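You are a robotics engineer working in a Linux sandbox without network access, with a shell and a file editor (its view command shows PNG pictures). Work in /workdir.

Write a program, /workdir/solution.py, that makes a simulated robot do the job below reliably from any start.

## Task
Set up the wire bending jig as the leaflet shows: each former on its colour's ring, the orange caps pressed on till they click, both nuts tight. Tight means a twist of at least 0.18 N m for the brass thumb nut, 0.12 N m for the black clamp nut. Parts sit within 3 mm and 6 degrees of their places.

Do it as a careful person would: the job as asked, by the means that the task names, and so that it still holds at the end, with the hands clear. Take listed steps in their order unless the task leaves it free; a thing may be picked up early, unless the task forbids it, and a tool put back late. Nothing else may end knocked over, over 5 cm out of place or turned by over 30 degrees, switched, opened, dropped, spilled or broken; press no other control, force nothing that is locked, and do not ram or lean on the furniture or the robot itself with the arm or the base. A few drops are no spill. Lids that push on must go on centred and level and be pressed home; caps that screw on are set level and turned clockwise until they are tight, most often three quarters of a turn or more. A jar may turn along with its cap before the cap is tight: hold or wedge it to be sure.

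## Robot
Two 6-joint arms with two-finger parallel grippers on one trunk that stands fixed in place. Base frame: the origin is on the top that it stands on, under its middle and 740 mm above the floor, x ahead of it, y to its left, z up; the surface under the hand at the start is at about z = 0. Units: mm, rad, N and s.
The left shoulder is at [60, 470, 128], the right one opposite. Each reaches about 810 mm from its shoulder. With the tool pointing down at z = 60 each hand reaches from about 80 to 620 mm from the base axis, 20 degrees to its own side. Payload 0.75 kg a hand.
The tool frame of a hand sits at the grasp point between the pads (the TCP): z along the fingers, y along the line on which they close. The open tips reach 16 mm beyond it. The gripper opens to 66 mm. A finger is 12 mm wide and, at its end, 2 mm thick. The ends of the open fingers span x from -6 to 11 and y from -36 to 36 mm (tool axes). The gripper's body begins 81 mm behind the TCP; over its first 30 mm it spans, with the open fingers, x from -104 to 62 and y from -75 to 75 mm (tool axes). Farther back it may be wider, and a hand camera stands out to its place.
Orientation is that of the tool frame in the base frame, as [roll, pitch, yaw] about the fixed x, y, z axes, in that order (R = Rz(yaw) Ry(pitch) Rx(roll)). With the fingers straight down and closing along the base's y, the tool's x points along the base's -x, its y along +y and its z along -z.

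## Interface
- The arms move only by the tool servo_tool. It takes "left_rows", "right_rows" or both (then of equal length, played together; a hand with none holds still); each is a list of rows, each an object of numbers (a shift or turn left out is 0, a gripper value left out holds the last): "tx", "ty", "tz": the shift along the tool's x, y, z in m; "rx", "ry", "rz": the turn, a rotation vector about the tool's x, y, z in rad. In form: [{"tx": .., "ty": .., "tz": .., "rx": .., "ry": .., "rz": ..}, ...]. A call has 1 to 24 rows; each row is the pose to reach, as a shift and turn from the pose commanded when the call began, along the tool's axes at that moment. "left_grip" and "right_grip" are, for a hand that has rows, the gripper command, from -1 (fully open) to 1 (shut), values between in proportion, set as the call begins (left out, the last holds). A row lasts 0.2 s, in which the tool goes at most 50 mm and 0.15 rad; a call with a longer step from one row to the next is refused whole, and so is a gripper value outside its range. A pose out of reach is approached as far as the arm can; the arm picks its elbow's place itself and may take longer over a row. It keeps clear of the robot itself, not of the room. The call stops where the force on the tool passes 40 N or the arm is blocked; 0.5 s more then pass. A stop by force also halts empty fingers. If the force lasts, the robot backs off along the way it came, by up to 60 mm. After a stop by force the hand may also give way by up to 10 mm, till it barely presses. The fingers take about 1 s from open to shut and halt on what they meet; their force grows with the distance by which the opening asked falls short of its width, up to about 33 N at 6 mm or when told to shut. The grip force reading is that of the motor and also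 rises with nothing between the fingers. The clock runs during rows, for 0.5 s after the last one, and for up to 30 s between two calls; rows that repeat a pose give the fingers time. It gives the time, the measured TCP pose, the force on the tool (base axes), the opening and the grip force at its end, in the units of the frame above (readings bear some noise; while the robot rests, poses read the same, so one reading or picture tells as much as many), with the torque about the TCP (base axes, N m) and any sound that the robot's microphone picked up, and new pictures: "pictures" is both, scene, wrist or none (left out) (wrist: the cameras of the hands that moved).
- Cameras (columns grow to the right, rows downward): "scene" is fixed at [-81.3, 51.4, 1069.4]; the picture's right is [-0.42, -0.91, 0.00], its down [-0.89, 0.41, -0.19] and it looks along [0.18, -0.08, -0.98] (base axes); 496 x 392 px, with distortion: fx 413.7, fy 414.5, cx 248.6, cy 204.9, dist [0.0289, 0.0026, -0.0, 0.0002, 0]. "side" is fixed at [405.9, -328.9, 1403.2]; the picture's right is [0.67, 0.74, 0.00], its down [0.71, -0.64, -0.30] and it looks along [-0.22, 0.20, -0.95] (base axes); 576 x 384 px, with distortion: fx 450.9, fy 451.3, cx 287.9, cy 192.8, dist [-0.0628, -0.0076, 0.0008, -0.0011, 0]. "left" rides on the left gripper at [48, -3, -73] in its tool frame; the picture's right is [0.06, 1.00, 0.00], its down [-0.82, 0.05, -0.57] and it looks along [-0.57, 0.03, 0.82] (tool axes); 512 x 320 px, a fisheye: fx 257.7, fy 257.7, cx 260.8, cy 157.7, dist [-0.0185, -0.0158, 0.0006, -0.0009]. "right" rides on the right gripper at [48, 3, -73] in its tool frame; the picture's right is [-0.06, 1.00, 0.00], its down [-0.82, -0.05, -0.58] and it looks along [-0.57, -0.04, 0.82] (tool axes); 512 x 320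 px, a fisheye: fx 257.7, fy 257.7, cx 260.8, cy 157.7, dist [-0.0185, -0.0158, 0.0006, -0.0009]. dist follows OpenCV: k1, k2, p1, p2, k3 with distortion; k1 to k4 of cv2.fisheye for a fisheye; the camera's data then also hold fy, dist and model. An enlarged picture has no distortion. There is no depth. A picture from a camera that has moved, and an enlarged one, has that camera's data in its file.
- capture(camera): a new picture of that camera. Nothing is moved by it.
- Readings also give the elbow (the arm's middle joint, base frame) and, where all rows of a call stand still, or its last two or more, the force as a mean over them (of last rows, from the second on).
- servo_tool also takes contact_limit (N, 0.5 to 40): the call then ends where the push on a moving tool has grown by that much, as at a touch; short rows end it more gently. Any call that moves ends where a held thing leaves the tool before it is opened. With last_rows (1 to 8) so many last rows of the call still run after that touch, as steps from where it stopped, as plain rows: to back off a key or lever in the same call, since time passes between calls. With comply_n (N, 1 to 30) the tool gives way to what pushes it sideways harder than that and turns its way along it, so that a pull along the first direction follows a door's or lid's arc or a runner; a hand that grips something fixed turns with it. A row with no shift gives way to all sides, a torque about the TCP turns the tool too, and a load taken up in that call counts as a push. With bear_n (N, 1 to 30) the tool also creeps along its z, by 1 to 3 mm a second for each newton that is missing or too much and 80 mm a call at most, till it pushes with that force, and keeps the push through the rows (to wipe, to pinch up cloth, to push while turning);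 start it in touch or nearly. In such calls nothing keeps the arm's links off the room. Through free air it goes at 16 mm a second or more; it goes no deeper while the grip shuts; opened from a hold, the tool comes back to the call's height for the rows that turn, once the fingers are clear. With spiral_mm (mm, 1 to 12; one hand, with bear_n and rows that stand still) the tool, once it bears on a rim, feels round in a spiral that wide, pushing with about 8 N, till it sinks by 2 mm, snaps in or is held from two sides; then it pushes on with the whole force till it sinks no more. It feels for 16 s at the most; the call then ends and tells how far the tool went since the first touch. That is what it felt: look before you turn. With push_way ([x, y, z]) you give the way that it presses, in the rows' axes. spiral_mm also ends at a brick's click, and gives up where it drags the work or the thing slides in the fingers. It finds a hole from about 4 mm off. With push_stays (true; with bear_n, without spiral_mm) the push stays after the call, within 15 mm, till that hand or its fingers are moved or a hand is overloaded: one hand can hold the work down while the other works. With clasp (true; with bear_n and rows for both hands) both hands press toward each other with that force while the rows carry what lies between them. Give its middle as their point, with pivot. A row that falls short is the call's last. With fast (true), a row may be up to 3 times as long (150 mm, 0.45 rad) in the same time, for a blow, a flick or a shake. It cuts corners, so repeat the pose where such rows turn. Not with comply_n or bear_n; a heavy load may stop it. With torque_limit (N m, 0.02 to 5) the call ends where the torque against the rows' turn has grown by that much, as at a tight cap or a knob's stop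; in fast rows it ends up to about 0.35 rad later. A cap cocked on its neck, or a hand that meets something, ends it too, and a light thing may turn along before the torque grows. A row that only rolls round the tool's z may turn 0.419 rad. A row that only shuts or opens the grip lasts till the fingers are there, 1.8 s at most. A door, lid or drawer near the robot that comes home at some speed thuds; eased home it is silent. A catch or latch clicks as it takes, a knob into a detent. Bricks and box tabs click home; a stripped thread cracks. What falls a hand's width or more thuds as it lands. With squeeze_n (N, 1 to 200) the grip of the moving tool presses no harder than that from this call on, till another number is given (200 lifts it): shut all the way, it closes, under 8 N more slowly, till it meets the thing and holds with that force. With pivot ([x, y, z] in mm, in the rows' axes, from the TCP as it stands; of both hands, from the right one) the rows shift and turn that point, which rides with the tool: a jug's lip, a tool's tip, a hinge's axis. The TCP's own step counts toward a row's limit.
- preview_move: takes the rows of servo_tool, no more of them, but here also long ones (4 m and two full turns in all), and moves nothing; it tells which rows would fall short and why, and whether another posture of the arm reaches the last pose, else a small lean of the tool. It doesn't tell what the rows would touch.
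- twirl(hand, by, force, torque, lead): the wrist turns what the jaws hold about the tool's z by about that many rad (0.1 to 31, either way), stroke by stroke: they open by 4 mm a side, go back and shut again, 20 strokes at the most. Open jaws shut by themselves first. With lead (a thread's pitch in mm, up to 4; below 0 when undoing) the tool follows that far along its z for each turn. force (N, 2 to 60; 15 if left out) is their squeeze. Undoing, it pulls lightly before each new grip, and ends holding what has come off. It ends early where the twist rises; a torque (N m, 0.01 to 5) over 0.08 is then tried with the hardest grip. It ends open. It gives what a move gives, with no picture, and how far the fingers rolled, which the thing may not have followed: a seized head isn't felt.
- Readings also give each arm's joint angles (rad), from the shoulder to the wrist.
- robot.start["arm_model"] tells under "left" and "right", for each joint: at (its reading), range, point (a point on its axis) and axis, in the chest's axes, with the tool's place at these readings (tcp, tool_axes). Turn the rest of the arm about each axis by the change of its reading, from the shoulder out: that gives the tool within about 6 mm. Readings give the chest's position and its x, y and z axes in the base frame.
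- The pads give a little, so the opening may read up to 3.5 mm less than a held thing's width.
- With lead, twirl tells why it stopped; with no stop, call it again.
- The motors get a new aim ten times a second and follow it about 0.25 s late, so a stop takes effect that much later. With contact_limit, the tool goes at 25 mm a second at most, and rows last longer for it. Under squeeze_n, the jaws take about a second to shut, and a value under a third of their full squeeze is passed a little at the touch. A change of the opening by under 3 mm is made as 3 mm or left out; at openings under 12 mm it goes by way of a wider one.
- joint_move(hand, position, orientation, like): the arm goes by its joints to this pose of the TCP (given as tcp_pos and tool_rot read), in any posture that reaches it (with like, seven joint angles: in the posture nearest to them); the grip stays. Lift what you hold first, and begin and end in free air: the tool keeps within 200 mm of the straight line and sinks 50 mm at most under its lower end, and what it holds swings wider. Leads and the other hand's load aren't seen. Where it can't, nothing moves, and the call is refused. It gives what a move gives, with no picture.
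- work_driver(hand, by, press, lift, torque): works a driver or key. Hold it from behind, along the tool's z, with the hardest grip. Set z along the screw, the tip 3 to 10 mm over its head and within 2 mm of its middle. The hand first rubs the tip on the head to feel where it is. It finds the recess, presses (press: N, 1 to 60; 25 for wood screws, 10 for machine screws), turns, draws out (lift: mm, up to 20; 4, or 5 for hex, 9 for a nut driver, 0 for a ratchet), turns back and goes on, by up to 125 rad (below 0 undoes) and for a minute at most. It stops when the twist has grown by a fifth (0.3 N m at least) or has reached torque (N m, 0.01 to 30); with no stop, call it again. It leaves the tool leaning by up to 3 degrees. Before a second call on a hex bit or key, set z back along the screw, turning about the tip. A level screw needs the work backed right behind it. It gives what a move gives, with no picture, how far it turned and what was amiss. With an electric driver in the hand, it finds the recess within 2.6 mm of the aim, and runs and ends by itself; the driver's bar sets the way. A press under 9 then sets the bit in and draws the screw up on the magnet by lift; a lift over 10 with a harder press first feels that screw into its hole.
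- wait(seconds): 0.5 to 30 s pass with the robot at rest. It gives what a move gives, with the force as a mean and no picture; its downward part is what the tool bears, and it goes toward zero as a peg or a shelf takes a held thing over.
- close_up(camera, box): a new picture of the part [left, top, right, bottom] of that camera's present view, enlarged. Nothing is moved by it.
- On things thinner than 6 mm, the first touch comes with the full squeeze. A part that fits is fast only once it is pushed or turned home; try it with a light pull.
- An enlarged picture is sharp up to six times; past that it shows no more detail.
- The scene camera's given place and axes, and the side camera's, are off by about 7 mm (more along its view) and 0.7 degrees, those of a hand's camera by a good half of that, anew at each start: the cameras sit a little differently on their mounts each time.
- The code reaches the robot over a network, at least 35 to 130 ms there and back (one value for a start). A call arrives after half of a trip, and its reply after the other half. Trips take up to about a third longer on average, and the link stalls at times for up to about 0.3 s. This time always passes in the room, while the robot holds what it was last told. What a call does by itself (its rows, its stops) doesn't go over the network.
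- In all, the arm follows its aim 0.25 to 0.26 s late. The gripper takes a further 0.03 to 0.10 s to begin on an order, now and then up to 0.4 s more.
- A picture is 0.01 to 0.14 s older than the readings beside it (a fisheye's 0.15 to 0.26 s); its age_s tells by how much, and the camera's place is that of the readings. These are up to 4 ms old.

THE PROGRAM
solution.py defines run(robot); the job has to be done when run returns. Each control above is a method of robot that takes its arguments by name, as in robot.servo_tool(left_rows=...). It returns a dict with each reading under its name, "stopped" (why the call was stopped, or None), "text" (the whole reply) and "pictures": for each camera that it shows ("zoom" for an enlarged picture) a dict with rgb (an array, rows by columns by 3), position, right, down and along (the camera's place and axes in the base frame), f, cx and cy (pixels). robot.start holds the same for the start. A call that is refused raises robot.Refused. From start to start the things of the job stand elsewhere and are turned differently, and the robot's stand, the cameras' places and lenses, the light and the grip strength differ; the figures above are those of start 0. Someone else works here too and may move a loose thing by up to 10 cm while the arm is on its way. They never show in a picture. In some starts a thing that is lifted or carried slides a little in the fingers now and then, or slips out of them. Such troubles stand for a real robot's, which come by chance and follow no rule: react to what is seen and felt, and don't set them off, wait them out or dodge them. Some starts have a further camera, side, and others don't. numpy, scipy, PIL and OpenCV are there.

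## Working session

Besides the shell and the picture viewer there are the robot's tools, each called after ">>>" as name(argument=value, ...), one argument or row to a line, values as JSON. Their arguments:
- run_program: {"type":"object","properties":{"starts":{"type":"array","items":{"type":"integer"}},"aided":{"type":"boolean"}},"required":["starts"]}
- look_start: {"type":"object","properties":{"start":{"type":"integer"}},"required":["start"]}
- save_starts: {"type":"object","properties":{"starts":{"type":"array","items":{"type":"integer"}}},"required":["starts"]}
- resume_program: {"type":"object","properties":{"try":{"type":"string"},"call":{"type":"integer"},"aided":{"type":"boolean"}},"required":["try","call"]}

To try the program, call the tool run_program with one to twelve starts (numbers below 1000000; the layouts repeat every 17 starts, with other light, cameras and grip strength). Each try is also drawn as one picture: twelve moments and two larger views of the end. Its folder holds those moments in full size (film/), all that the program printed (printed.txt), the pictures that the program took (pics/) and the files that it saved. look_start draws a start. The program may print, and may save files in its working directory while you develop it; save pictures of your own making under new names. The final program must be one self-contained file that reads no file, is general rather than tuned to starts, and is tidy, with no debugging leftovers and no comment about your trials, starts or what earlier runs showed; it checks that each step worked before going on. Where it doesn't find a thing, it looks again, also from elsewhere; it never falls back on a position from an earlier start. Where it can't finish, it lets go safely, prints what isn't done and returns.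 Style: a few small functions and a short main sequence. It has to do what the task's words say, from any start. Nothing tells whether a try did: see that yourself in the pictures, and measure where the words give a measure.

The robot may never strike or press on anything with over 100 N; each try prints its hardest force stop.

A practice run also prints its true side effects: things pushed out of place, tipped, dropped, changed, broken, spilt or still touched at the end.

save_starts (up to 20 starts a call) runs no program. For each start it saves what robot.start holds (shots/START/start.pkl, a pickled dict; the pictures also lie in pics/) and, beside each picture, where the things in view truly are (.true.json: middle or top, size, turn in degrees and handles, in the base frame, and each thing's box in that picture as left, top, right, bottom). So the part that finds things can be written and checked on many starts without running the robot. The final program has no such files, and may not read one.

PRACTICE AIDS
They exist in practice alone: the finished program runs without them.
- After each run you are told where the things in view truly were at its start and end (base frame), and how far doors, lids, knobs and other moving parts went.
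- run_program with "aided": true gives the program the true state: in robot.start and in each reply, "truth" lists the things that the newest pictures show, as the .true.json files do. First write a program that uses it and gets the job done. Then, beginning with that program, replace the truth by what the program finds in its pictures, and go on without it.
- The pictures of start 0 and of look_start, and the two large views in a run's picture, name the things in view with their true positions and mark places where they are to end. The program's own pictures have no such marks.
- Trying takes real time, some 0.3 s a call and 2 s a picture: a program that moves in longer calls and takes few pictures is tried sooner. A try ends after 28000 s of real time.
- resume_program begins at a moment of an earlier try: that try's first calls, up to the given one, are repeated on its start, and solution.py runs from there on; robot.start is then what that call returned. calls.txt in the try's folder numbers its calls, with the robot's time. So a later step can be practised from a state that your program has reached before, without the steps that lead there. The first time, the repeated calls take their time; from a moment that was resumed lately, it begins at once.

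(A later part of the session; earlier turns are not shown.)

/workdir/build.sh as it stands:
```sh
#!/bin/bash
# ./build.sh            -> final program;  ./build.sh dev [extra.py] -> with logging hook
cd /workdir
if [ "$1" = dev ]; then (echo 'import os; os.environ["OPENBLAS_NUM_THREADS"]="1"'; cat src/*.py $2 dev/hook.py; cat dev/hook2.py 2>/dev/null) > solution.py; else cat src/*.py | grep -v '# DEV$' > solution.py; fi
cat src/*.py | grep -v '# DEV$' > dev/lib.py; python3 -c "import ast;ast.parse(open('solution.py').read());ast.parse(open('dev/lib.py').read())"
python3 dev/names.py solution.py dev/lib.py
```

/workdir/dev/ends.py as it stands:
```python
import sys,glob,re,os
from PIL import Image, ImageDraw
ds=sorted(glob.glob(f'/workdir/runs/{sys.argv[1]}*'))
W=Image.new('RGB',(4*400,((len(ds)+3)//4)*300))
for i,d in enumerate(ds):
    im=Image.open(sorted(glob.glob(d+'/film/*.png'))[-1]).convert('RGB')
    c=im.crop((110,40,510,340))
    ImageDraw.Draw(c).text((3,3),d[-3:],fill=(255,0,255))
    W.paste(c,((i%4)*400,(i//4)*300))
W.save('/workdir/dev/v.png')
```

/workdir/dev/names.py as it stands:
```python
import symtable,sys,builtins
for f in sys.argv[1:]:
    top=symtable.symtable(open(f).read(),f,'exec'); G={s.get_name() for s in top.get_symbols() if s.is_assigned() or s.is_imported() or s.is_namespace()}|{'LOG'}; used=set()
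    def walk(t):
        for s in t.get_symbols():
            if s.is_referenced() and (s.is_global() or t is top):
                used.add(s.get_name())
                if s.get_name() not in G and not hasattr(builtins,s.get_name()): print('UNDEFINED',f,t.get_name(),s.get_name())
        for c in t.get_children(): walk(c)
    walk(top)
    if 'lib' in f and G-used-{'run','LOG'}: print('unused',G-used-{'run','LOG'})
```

View /workdir/dev/v.png

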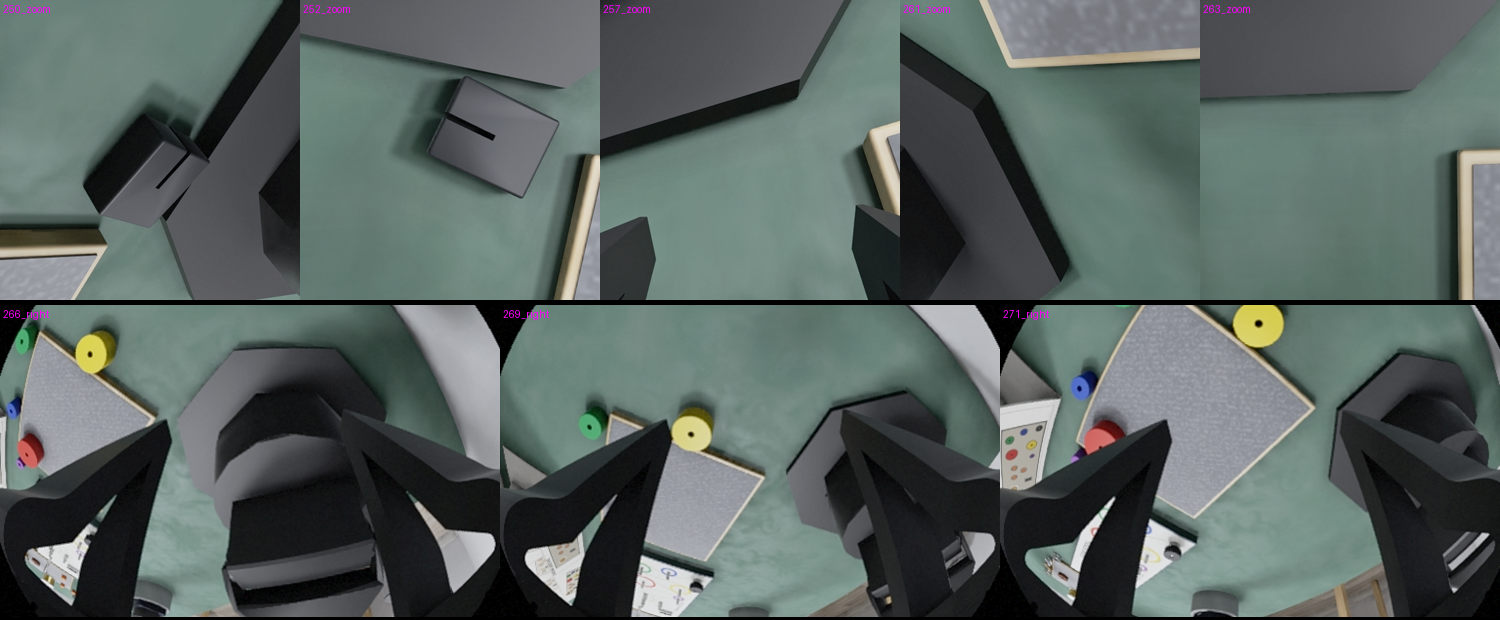

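>>> run_program(
  starts=[154,155,156,157,158],
)

```text
start 154: the program ran to its end; ended at 1595 s after 750 calls; force stops 0; side effects: none; picture: runs/034_start154/film.png
truly, at the start (base frame, mm): wire jig plate middle [230.0, -55.0, 35.0], turned -90.0 degrees; gold wire spool middle [318.0, 313.0, 25.0], turned -90.0 degrees; brown brake disc middle [320.0, 247.0, 15.0], turned -90.0 degrees; steel roller middle [263.0, 376.0, 7.0], turned 81.0 degrees; steel roller middle [170.0, 321.0, 12.0], turned 4.0 degrees; steel roller middle [262.0, 195.0, 17.0], turned -90.0 degrees; red former middle [360.0, -303.0, 17.0], turned -91.0 degrees; yellow former middle [316.0, -366.0, 20.0], turned -87.0 degrees; green former middle [337.0, -468.0, 16.0], turned -144.0 degrees; blue former middle [247.0, -297.0, 20.0], turned -87.0 degrees; purple former middle [379.0, -429.0, 10.0], turned -176.0 degrees; slotted wire guide middle [237.0, -485.0, 16.0], turned -16.0 degrees; brass thumb nut middle [320.0, 187.0, 18.0], turned -90.0 degrees; orange axle cap middle [331.0, 372.0, 8.0], turned 53.0 degrees; orange axle cap middle [376.0, 202.0, 9.0], turned -85.0 degrees; orange axle cap middle [219.0, 333.0, 18.0], turned -50.0 degrees
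truly, at the end (base frame, mm): wire jig plate middle [230.0, -55.0, 35.0], turned -90.0 degrees; gold wire spool middle [258.0, 74.0, 31.0], turned -68.0 degrees; brown brake disc middle [258.0, 74.0, 51.0], turned -51.0 degrees; steel roller middle [254.0, -46.0, 23.0], turned -12.0 degrees; steel roller middle [214.0, -21.0, 23.0], turned 110.0 degrees; steel roller middle [254.0, 4.0, 23.0], turned 148.0 degrees; red former middle [266.0, -117.0, 26.0], turned 127.0 degrees; yellow former middle [192.0, -137.0, 26.0], turned -51.0 degrees; green former middle [276.0, -181.0, 26.0], turned -143.0 degrees; blue former middle [228.0, -201.0, 26.0], turned -67.0 degrees; purple former middle [184.0, -83.0, 26.0], turned -144.0 degrees; slotted wire guide middle [190.0, 43.0, 32.0], turned -91.0 degrees; brass thumb nut middle [258.0, 75.0, 63.0], turned 154.0 degrees; orange axle cap middle [254.0, -47.0, 38.0], turned -37.0 degrees; orange axle cap middle [254.0, 3.0, 38.0], turned 165.0 degrees; orange axle cap middle [214.0, -21.0, 38.0], turned -16.0 degrees
The black clamp nut is tight at 0.25 N m.
The brass thumb nut is tight at 0.29 N m.
The jig is set up.

start 155: the program ran to its end; ended at 1634 s after 808 calls; force stops 0; side effects: none; picture: runs/034_start155/film.png
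truly, at the start (base frame, mm): wire jig plate middle [330.0, -5.0, 35.0], turned -90.0 degrees; gold wire spool middle [479.0, 426.0, 15.0], turned 92.0 degrees; brown brake disc middle [275.0, 426.0, 5.0], turned -88.0 degrees; steel roller middle [321.0, 427.0, 7.0], turned 64.0 degrees; steel roller middle [424.0, 360.0, 17.0], turned -62.0 degrees; steel roller middle [456.0, 237.0, 17.0], turned -174.0 degrees; red former middle [420.0, -253.0, 20.0], turned -90.0 degrees; yellow former middle [422.0, -323.0, 20.0], turned -90.0 degrees; green former middle [448.0, -402.0, 20.0], turned -161.0 degrees; blue former middle [365.0, -411.0, 20.0], turned 1.0 degrees; purple former middle [487.0, -357.0, 9.0], turned 94.0 degrees; slotted wire guide middle [310.0, -280.0, 26.0], turned 0.0 degrees; brass thumb nut middle [481.0, 301.0, 8.0], turned 25.0 degrees; orange axle cap middle [411.0, 416.0, 8.0], turned 47.0 degrees; orange axle cap middle [417.0, 242.0, 18.0], turned 163.0 degrees; orange axle cap middle [371.0, 423.0, 8.0], turned -25.0 degrees
truly, at the end (base frame, mm): wire jig plate middle [330.0, -5.0, 35.0], turned -90.0 degrees; gold wire spool middle [358.0, 125.0, 31.0], turned 105.0 degrees; brown brake disc middle [358.0, 125.0, 51.0], turned -167.0 degrees; steel roller middle [353.0, 3.0, 23.0], turned -164.0 degrees; steel roller middle [314.0, 28.0, 23.0], turned 158.0 degrees; steel roller middle [354.0, 53.0, 23.0], turned -6.0 degrees; red former middle [365.0, -68.0, 26.0], turned 97.0 degrees; yellow former middle [292.0, -87.0, 26.0], turned -95.0 degrees; green former middle [375.0, -131.0, 26.0], turned -18.0 degrees; blue former middle [328.0, -151.0, 26.0], turned 20.0 degrees; purple former middle [283.0, -34.0, 26.0],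 turned 76.0 degrees; slotted wire guide middle [290.0, 93.0, 32.0], turned -91.0 degrees; brass thumb nut middle [358.0, 125.0, 63.0], turned -117.0 degrees; orange axle cap middle [354.0, 53.0, 38.0], turned -13.0 degrees; orange axle cap middle [354.0, 3.0, 38.0], turned -61.0 degrees; orange axle cap middle [314.0, 29.0, 38.0], turned -95.0 degrees
The black clamp nut is tight at 0.27 N m.
The brass thumb nut is tight at 0.32 N m.
The jig is set up.

start 156: the program ran to its end; ended at 1566 s after 762 calls; force stops 0; side effects: none; picture: runs/034_start156/film.png
truly, at the start (base frame, mm): wire jig plate middle [280.0, -105.0, 35.0], turned -90.0 degrees; gold wire spool middle [368.0, 263.0, 25.0], turned -90.0 degrees; brown brake disc middle [224.0, 315.0, 11.0], turned -130.0 degrees; steel roller middle [293.0, 326.0, 7.0], turned -62.0 degrees; steel roller middle [387.0, 325.0, 7.0], turned 65.0 degrees; steel roller middle [312.0, 145.0, 17.0], turned -90.0 degrees; red former middle [370.0, -353.0, 20.0], turned -90.0 degrees; yellow former middle [245.0, -537.0, 10.0], turned 108.0 degrees; green former middle [341.0, -527.0, 16.0], turned 10.0 degrees; blue former middle [429.0, -329.0, 10.0], turned -107.0 degrees; purple former middle [357.0, -439.0, 20.0], turned 59.0 degrees; slotted wire guide middle [260.0, -380.0, 26.0], turned 0.0 degrees; brass thumb nut middle [431.0, 259.0, 8.0], turned 177.0 degrees; orange axle cap middle [260.0, 265.0, 18.0], turned -90.0 degrees; orange axle cap middle [407.0, 208.0, 18.0], turned -129.0 degrees; orange axle cap middle [431.0, 149.0, 8.0], turned 175.0 degrees
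truly, at the end (base frame, mm): wire jig plate middle [280.0, -105.0, 35.0], turned -90.0 degrees; gold wire spool middle [308.0, 26.0, 31.0], turned 126.0 degrees; brown brake disc middle [308.0, 25.0, 51.0], turned -15.0 degrees; steel roller middle [304.0, -97.0, 23.0], turned 149.0 degrees; steel roller middle [264.0, -71.0, 23.0], turned -82.0 degrees; steel roller middle [304.0, -47.0, 23.0], turned -13.0 degrees; red former middle [317.0, -167.0, 26.0], turned -65.0 degrees; yellow former middle [243.0, -187.0, 26.0], turned -133.0 degrees; green former middle [326.0, -231.0, 26.0], turned 66.0 degrees; blue former middle [278.0, -251.0, 26.0], turned -87.0 degrees; purple former middle [235.0, -133.0, 26.0], turned 108.0 degrees; slotted wire guide middle [240.0, -7.0, 32.0], turned 90.0 degrees; brass thumb nut middle [308.0, 25.0, 63.0], turned 11.0 degrees; orange axle cap middle [264.0, -71.0, 38.0], turned -7.0 degrees; orange axle cap middle [304.0, -47.0, 38.0], turned -68.0 degrees; orange axle cap middle [304.0, -97.0, 38.0], turned 95.0 degrees
The black clamp nut is tight at 0.25 N m.
The brass thumb nut is tight at 0.29 N m.
The jig is set up.

start 157: the program ran to its end; ended at 1896 s after 936 calls; force stops 0; side effects: none; picture: runs/034_start157/film.png
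truly, at the start (base frame, mm): wire jig plate middle [280.0, -5.0, 35.0], turned -90.0 degrees; gold wire spool middle [398.0, 423.0, 21.0], turned 74.0 degrees; brown brake disc middle [370.0, 297.0, 15.0], turned -90.0 degrees; steel roller middle [214.0, 411.0, 7.0], turned -97.0 degrees; steel roller middle [313.0, 381.0, 17.0], turned 91.0 degrees; steel roller middle [312.0, 245.0, 17.0], turned -90.0 degrees; red former middle [428.0, -284.0, 16.0], turned -5.0 degrees; yellow former middle [372.0, -323.0, 20.0], turned -90.0 degrees; green former middle [418.0, -392.0, 17.0], turned 127.0 degrees; blue former middle [308.0, -250.0, 20.0], turned -90.0 degrees; purple former middle [367.0, -431.0, 10.0], turned 114.0 degrees; slotted wire guide middle [372.0, -180.0, 7.0], turned 82.0 degrees; brass thumb nut middle [370.0, 237.0, 18.0], turned -90.0 degrees; orange axle cap middle [217.0, 371.0, 8.0], turned -113.0 degrees; orange axle cap middle [260.0, 305.0, 18.0], turned -90.0 degrees; orange axle cap middle [434.0, 304.0, 8.0], turned -67.0 degrees
truly, at the end (base frame, mm): wire jig plate middle [280.0, -5.0, 35.0], turned -90.0 degrees; gold wire spool middle [308.0, 124.0, 31.0], turned -122.0 degrees; brown brake disc middle [308.0, 125.0, 51.0], turned -146.0 degrees; steel roller middle [304.0, 3.0, 23.0], turned 18.0 degrees; steel roller middle [264.0, 28.0, 23.0], turned 159.0 degrees; steel roller middle [304.0, 53.0, 23.0], turned -148.0 degrees; red former middle [316.0, -67.0, 26.0], turned -32.0 degrees; yellow former middle [242.0, -87.0, 26.0], turned -66.0 degrees; green former middle [326.0, -131.0, 26.0], turned -178.0 degrees; blue former middle [278.0, -151.0, 26.0], turned -125.0 degrees; purple former middle [234.0, -32.0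, 26.0], turned 17.0 degrees; brass thumb nut middle [308.0, 125.0, 63.0], turned -125.0 degrees; orange axle cap middle [264.0, 29.0, 38.0], turned -89.0 degrees; orange axle cap middle [304.0, 53.0, 38.0], turned -1.0 degrees; orange axle cap middle [304.0, 3.0, 38.0], turned 76.0 degrees; black clamp nut middle [225.0, -153.0, 30.0], turned -143.0 degrees
Trying the black clamp nut again: it is no longer where it was.
The black clamp nut is tight at 0.24 N m.
Trying the slotted wire guide again: something lies where it was to be put down.
The brass thumb nut is tight at 0.27 N m.
The jig is set up.

start 158: the program ran to its end; ended at 1829 s after 889 calls; force stops 0; side effects: none; picture: runs/034_start158/film.png
truly, at the start (base frame, mm): wire jig plate middle [230.0, -5.0, 35.0], turned -90.0 degrees; gold wire spool middle [373.0, 393.0, 22.0], turned 89.0 degrees; brown brake disc middle [320.0, 297.0, 15.0], turned -90.0 degrees; steel roller middle [207.0, 415.0, 13.0], turned 89.0 degrees; steel roller middle [262.0, 305.0, 17.0], turned -90.0 degrees; steel roller middle [265.0, 400.0, 17.0], turned 90.0 degrees; red former middle [372.0, -235.0, 17.0], turned -116.0 degrees; yellow former middle [322.0, -323.0, 20.0], turned -90.0 degrees; green former middle [373.0, -437.0, 10.0], turned 21.0 degrees; blue former middle [258.0, -250.0, 20.0], turned -90.0 degrees; purple former middle [383.0, -359.0, 9.0], turned 95.0 degrees; slotted wire guide middle [370.0, -308.0, 16.0], turned 6.0 degrees; brass thumb nut middle [381.0, 243.0, 8.0], turned -169.0 degrees; orange axle cap middle [210.0, 365.0, 18.0], turned -90.0 degrees; orange axle cap middle [320.0, 188.0, 9.0], turned -4.0 degrees; orange axle cap middle [210.0,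 245.0, 18.0], turned -90.0 degrees
truly, at the end (base frame, mm): wire jig plate middle [230.0, -5.0, 35.0], turned -90.0 degrees; gold wire spool middle [258.0, 125.0, 31.0], turned -33.0 degrees; brown brake disc middle [258.0, 124.0, 51.0], turned -137.0 degrees; steel roller middle [254.0, 53.0, 23.0], turned 178.0 degrees; steel roller middle [214.0, 30.0, 23.0], turned -10.0 degrees; steel roller middle [254.0, 4.0, 23.0], turned 174.0 degrees; red former middle [266.0, -67.0, 26.0], turned 66.0 degrees; yellow former middle [192.0, -87.0, 26.0], turned -68.0 degrees; green former middle [277.0, -131.0, 26.0], turned 109.0 degrees; blue former middle [228.0, -150.0, 26.0], turned -81.0 degrees; purple former middle [184.0, -33.0, 26.0], turned 165.0 degrees; slotted wire guide middle [190.0, 94.0, 32.0], turned -90.0 degrees; brass thumb nut middle [258.0, 125.0, 63.0], turned 136.0 degrees; orange axle cap middle [254.0, 53.0, 38.0], turned -73.0 degrees; orange axle cap middle [254.0, 3.0, 38.0], turned 57.0 degrees; orange axle cap middle [214.0, 29.0, 38.0], turned -7.0 degrees
The black clamp nut is tight at 0.23 N m.
Trying the brass thumb nut again: the left arm was stopped in row 5 (left hand): the held thing left the tool; the commanded pose is now the measured one.
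The brass thumb nut is tight at 0.27 N m.
The jig is set up.
```

```bash
cd /workdir && python dev/ends.py 034 && python - <<'E'
from PIL import Image, ImageDraw
import glob,os
W=Image.open('/workdir/dev/v.png')
fs=sorted(glob.glob('/workdir/runs/034_start157/pics/*_left.png'),key=lambda f:int(os.path.basename(f).split('_')[0]))[-2:]
print(fs)
for i,f in enumerate(fs):
    im=Image.open(f).convert('RGB').crop((0,0,512,300)); ImageDraw.Draw(im).text((3,3),'157 '+os.path.basename(f),fill=(255,0,255)); W.paste(im,(420+530*i,300))
W.save('/workdir/dev/v.png')
E
cmp solution.py dev/solution_033.py && cmp solution.py runs/034_start157/solution.py && echo same; grep -n "open(\|pickle\|truth\|\.save\|imwrite\|sleep" solution.py; grep -n "#" solution.py | cut -c1-150
```

```text
['/workdir/runs/034_start157/pics/866_left.png', '/workdir/runs/034_start157/pics/898_left.png']
same
21:# ---------------------------------------------------------------- geometry
102:# ---------------------------------------------------------------- the jig and its parts
117:# ---------------------------------------------------------------- pictures
349:# ---------------------------------------------------------------- finding parts
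600:# ---------------------------------------------------------------- the arms
605:SHOULDER_FRICTION, SHOULDER_DROOP = np.outer([0.006, 0.012], np.eye(6)[1])  # both grow with the load
830:# ---------------------------------------------------------------- planning
960:    middle = PINCH * Z if kind.torque else PINCH  # a nut is held on the axis of the wrist
1070:# ---------------------------------------------------------------- getting to know the bench
1150:# ---------------------------------------------------------------- searching the bench
1305:# ---------------------------------------------------------------- handling
```

View /workdir/dev/v.png

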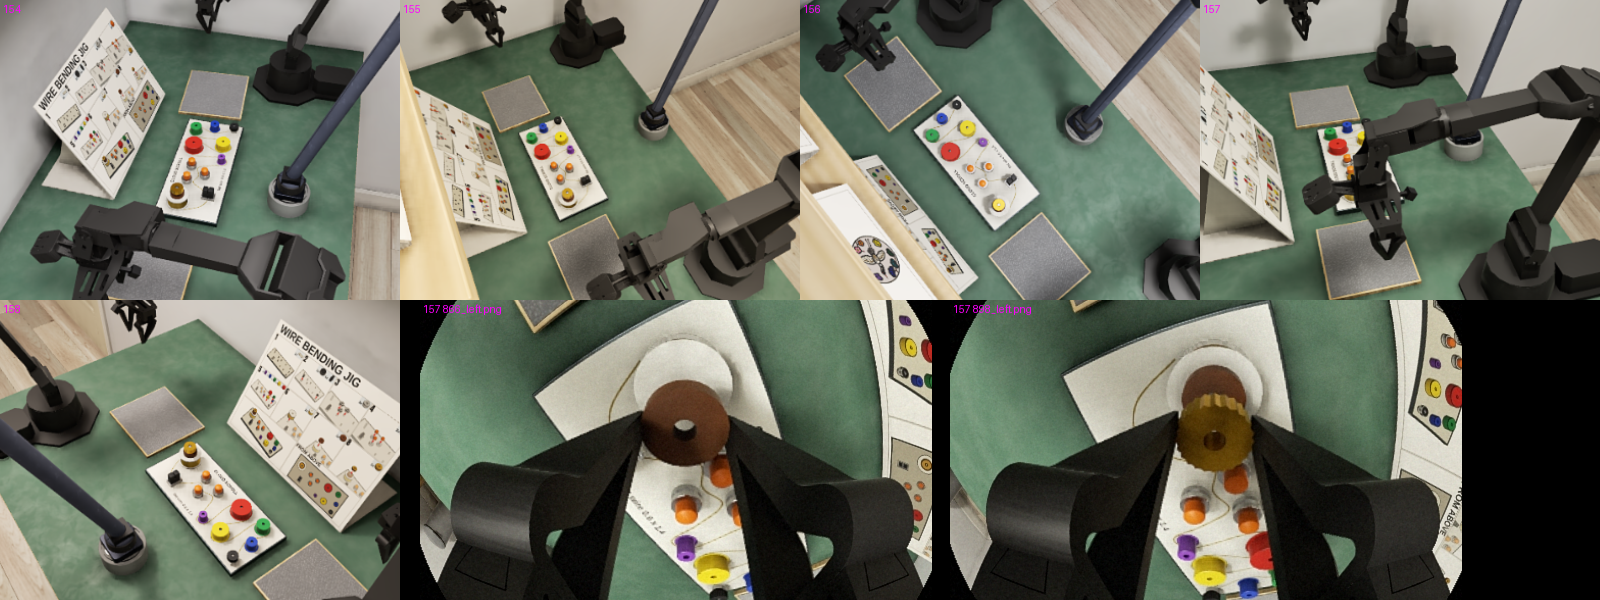

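```bash
cd /workdir && python - <<'E'
from PIL import Image, ImageDraw
import glob,os
d='/workdir/runs/034_start157'
W=Image.new('RGB',(1560,720))
for i,f in enumerate(sorted(glob.glob(d+'/film/*.png'))[-4:-1]):
    im=Image.open(f).convert('RGB').crop((160,110,420,305)).resize((520,390)); ImageDraw.Draw(im).text((3,3),os.path.basename(f),fill=(255,0,255)); W.paste(im,(520*i,0))
num=lambda f:int(os.path.basename(f).split('_')[0])
fs=sorted(glob.glob(d+'/pics/*_right.png'),key=num)[-2:]+sorted(glob.glob(d+'/pics/*_left.png'),key=num)[-3:-2]
for i,f in enumerate(fs):
    im=Image.open(f).convert('RGB'); ImageDraw.Draw(im).text((3,3),os.path.basename(f),fill=(255,0,255)); W.paste(im,(520*i,395))
W.save('/workdir/dev/v.png')
E
```

```text
(no output)
```

View /workdir/dev/v.png

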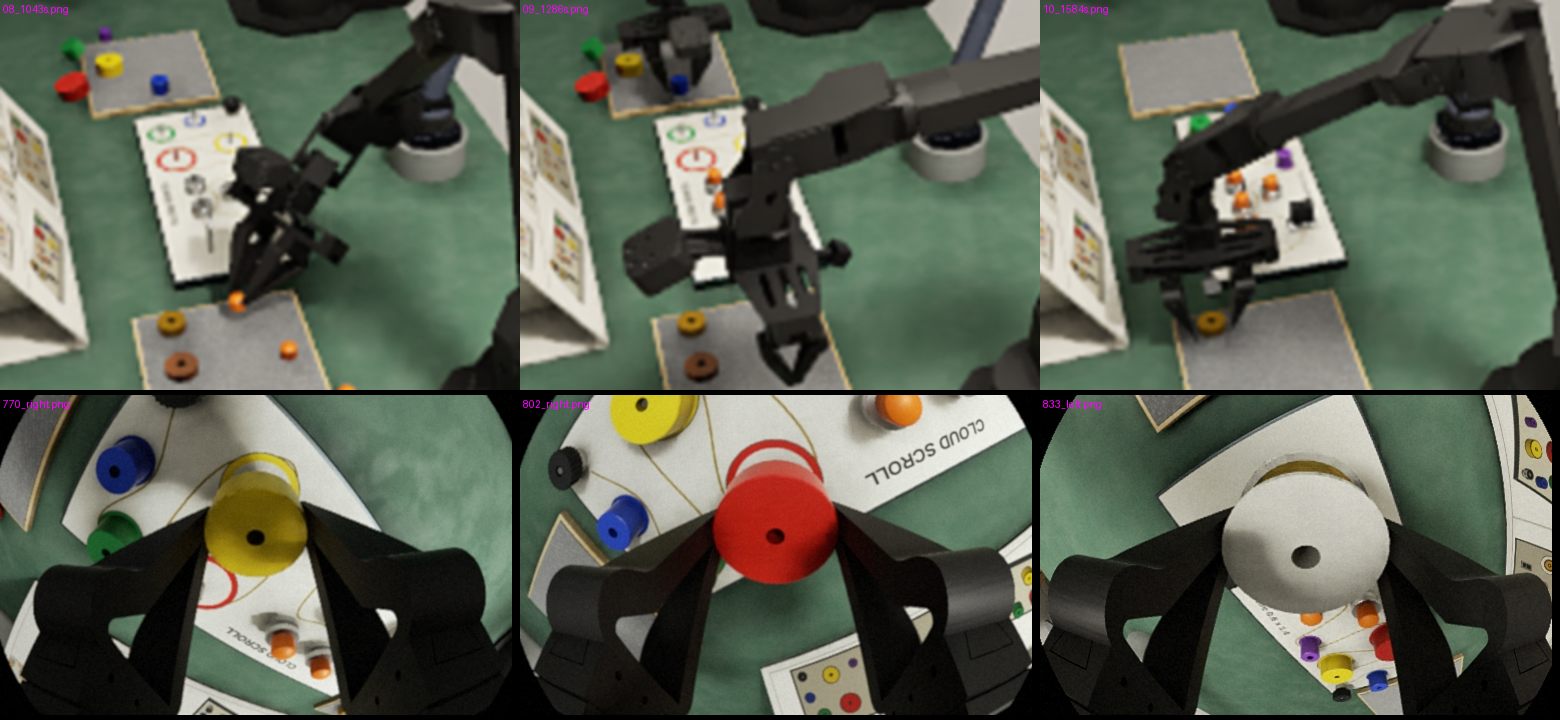

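```bash
cd /workdir && cmp solution.py dev/solution_033.py && cat > solution.py <<'E'
def run(robot):
    robot.servo_tool(left_rows=[{"ty": 0.015 * k, "tz": -0.016 * k} for k in range(1, 11)])
    robot.capture(camera="scene")
E
```

```text
(no output)
```

>>> resume_program(
  try="034_start157",
  call=936,
)

```text
start 157: the program ran to its end; ended at 1898 s after 2 calls; force stops 0; side effects: none; picture: runs/035_start157/film.png
truly, at the start (base frame, mm): wire jig plate middle [280.0, -5.0, 35.0], turned -90.0 degrees; gold wire spool middle [398.0, 423.0, 21.0], turned 74.0 degrees; brown brake disc middle [370.0, 297.0, 15.0], turned -90.0 degrees; steel roller middle [214.0, 411.0, 7.0], turned -97.0 degrees; steel roller middle [313.0, 381.0, 17.0], turned 91.0 degrees; steel roller middle [312.0, 245.0, 17.0], turned -90.0 degrees; red former middle [428.0, -284.0, 16.0], turned -5.0 degrees; yellow former middle [372.0, -323.0, 20.0], turned -90.0 degrees; green former middle [418.0, -392.0, 17.0], turned 127.0 degrees; blue former middle [308.0, -250.0, 20.0], turned -90.0 degrees; purple former middle [367.0, -431.0, 10.0], turned 114.0 degrees; slotted wire guide middle [372.0, -180.0, 7.0], turned 82.0 degrees; brass thumb nut middle [370.0, 237.0, 18.0], turned -90.0 degrees; orange axle cap middle [217.0, 371.0, 8.0], turned -113.0 degrees; orange axle cap middle [260.0, 305.0, 18.0], turned -90.0 degrees; orange axle cap middle [434.0, 304.0, 8.0], turned -67.0 degrees
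truly, at the end (base frame, mm): wire jig plate middle [280.0, -5.0, 35.0], turned -90.0 degrees; gold wire spool middle [308.0, 124.0, 31.0], turned -122.0 degrees; brown brake disc middle [308.0, 125.0, 51.0], turned -146.0 degrees; steel roller middle [304.0, 3.0, 23.0], turned 18.0 degrees; steel roller middle [264.0, 28.0, 23.0], turned 159.0 degrees; steel roller middle [304.0, 53.0, 23.0], turned -148.0 degrees; red former middle [316.0, -67.0, 26.0], turned -32.0 degrees; yellow former middle [242.0, -87.0, 26.0], turned -66.0 degrees; green former middle [326.0, -131.0, 26.0], turned -178.0 degrees; blue former middle [278.0, -151.0, 26.0], turned -125.0 degrees; purple former middle [234.0, -32.0, 26.0], turned 17.0 degrees; slotted wire guide middle [240.0, 93.0, 32.0], turned 90.0 degrees; brass thumb nut middle [308.0, 125.0, 63.0], turned -125.0 degrees; orange axle cap middle [264.0, 29.0, 38.0], turned -89.0 degrees; orange axle cap middle [304.0, 53.0, 38.0], turned -1.0 degrees; orange axle cap middle [304.0, 3.0, 38.0], turned 76.0 degrees
```

```bash
cd /workdir && ./build.sh && cmp solution.py runs/034_start157/solution.py && cmp solution.py runs/033_start142/solution.py && echo "final file restored" && wc -l solution.py
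```

```text
final file restored
1597 solution.py
```

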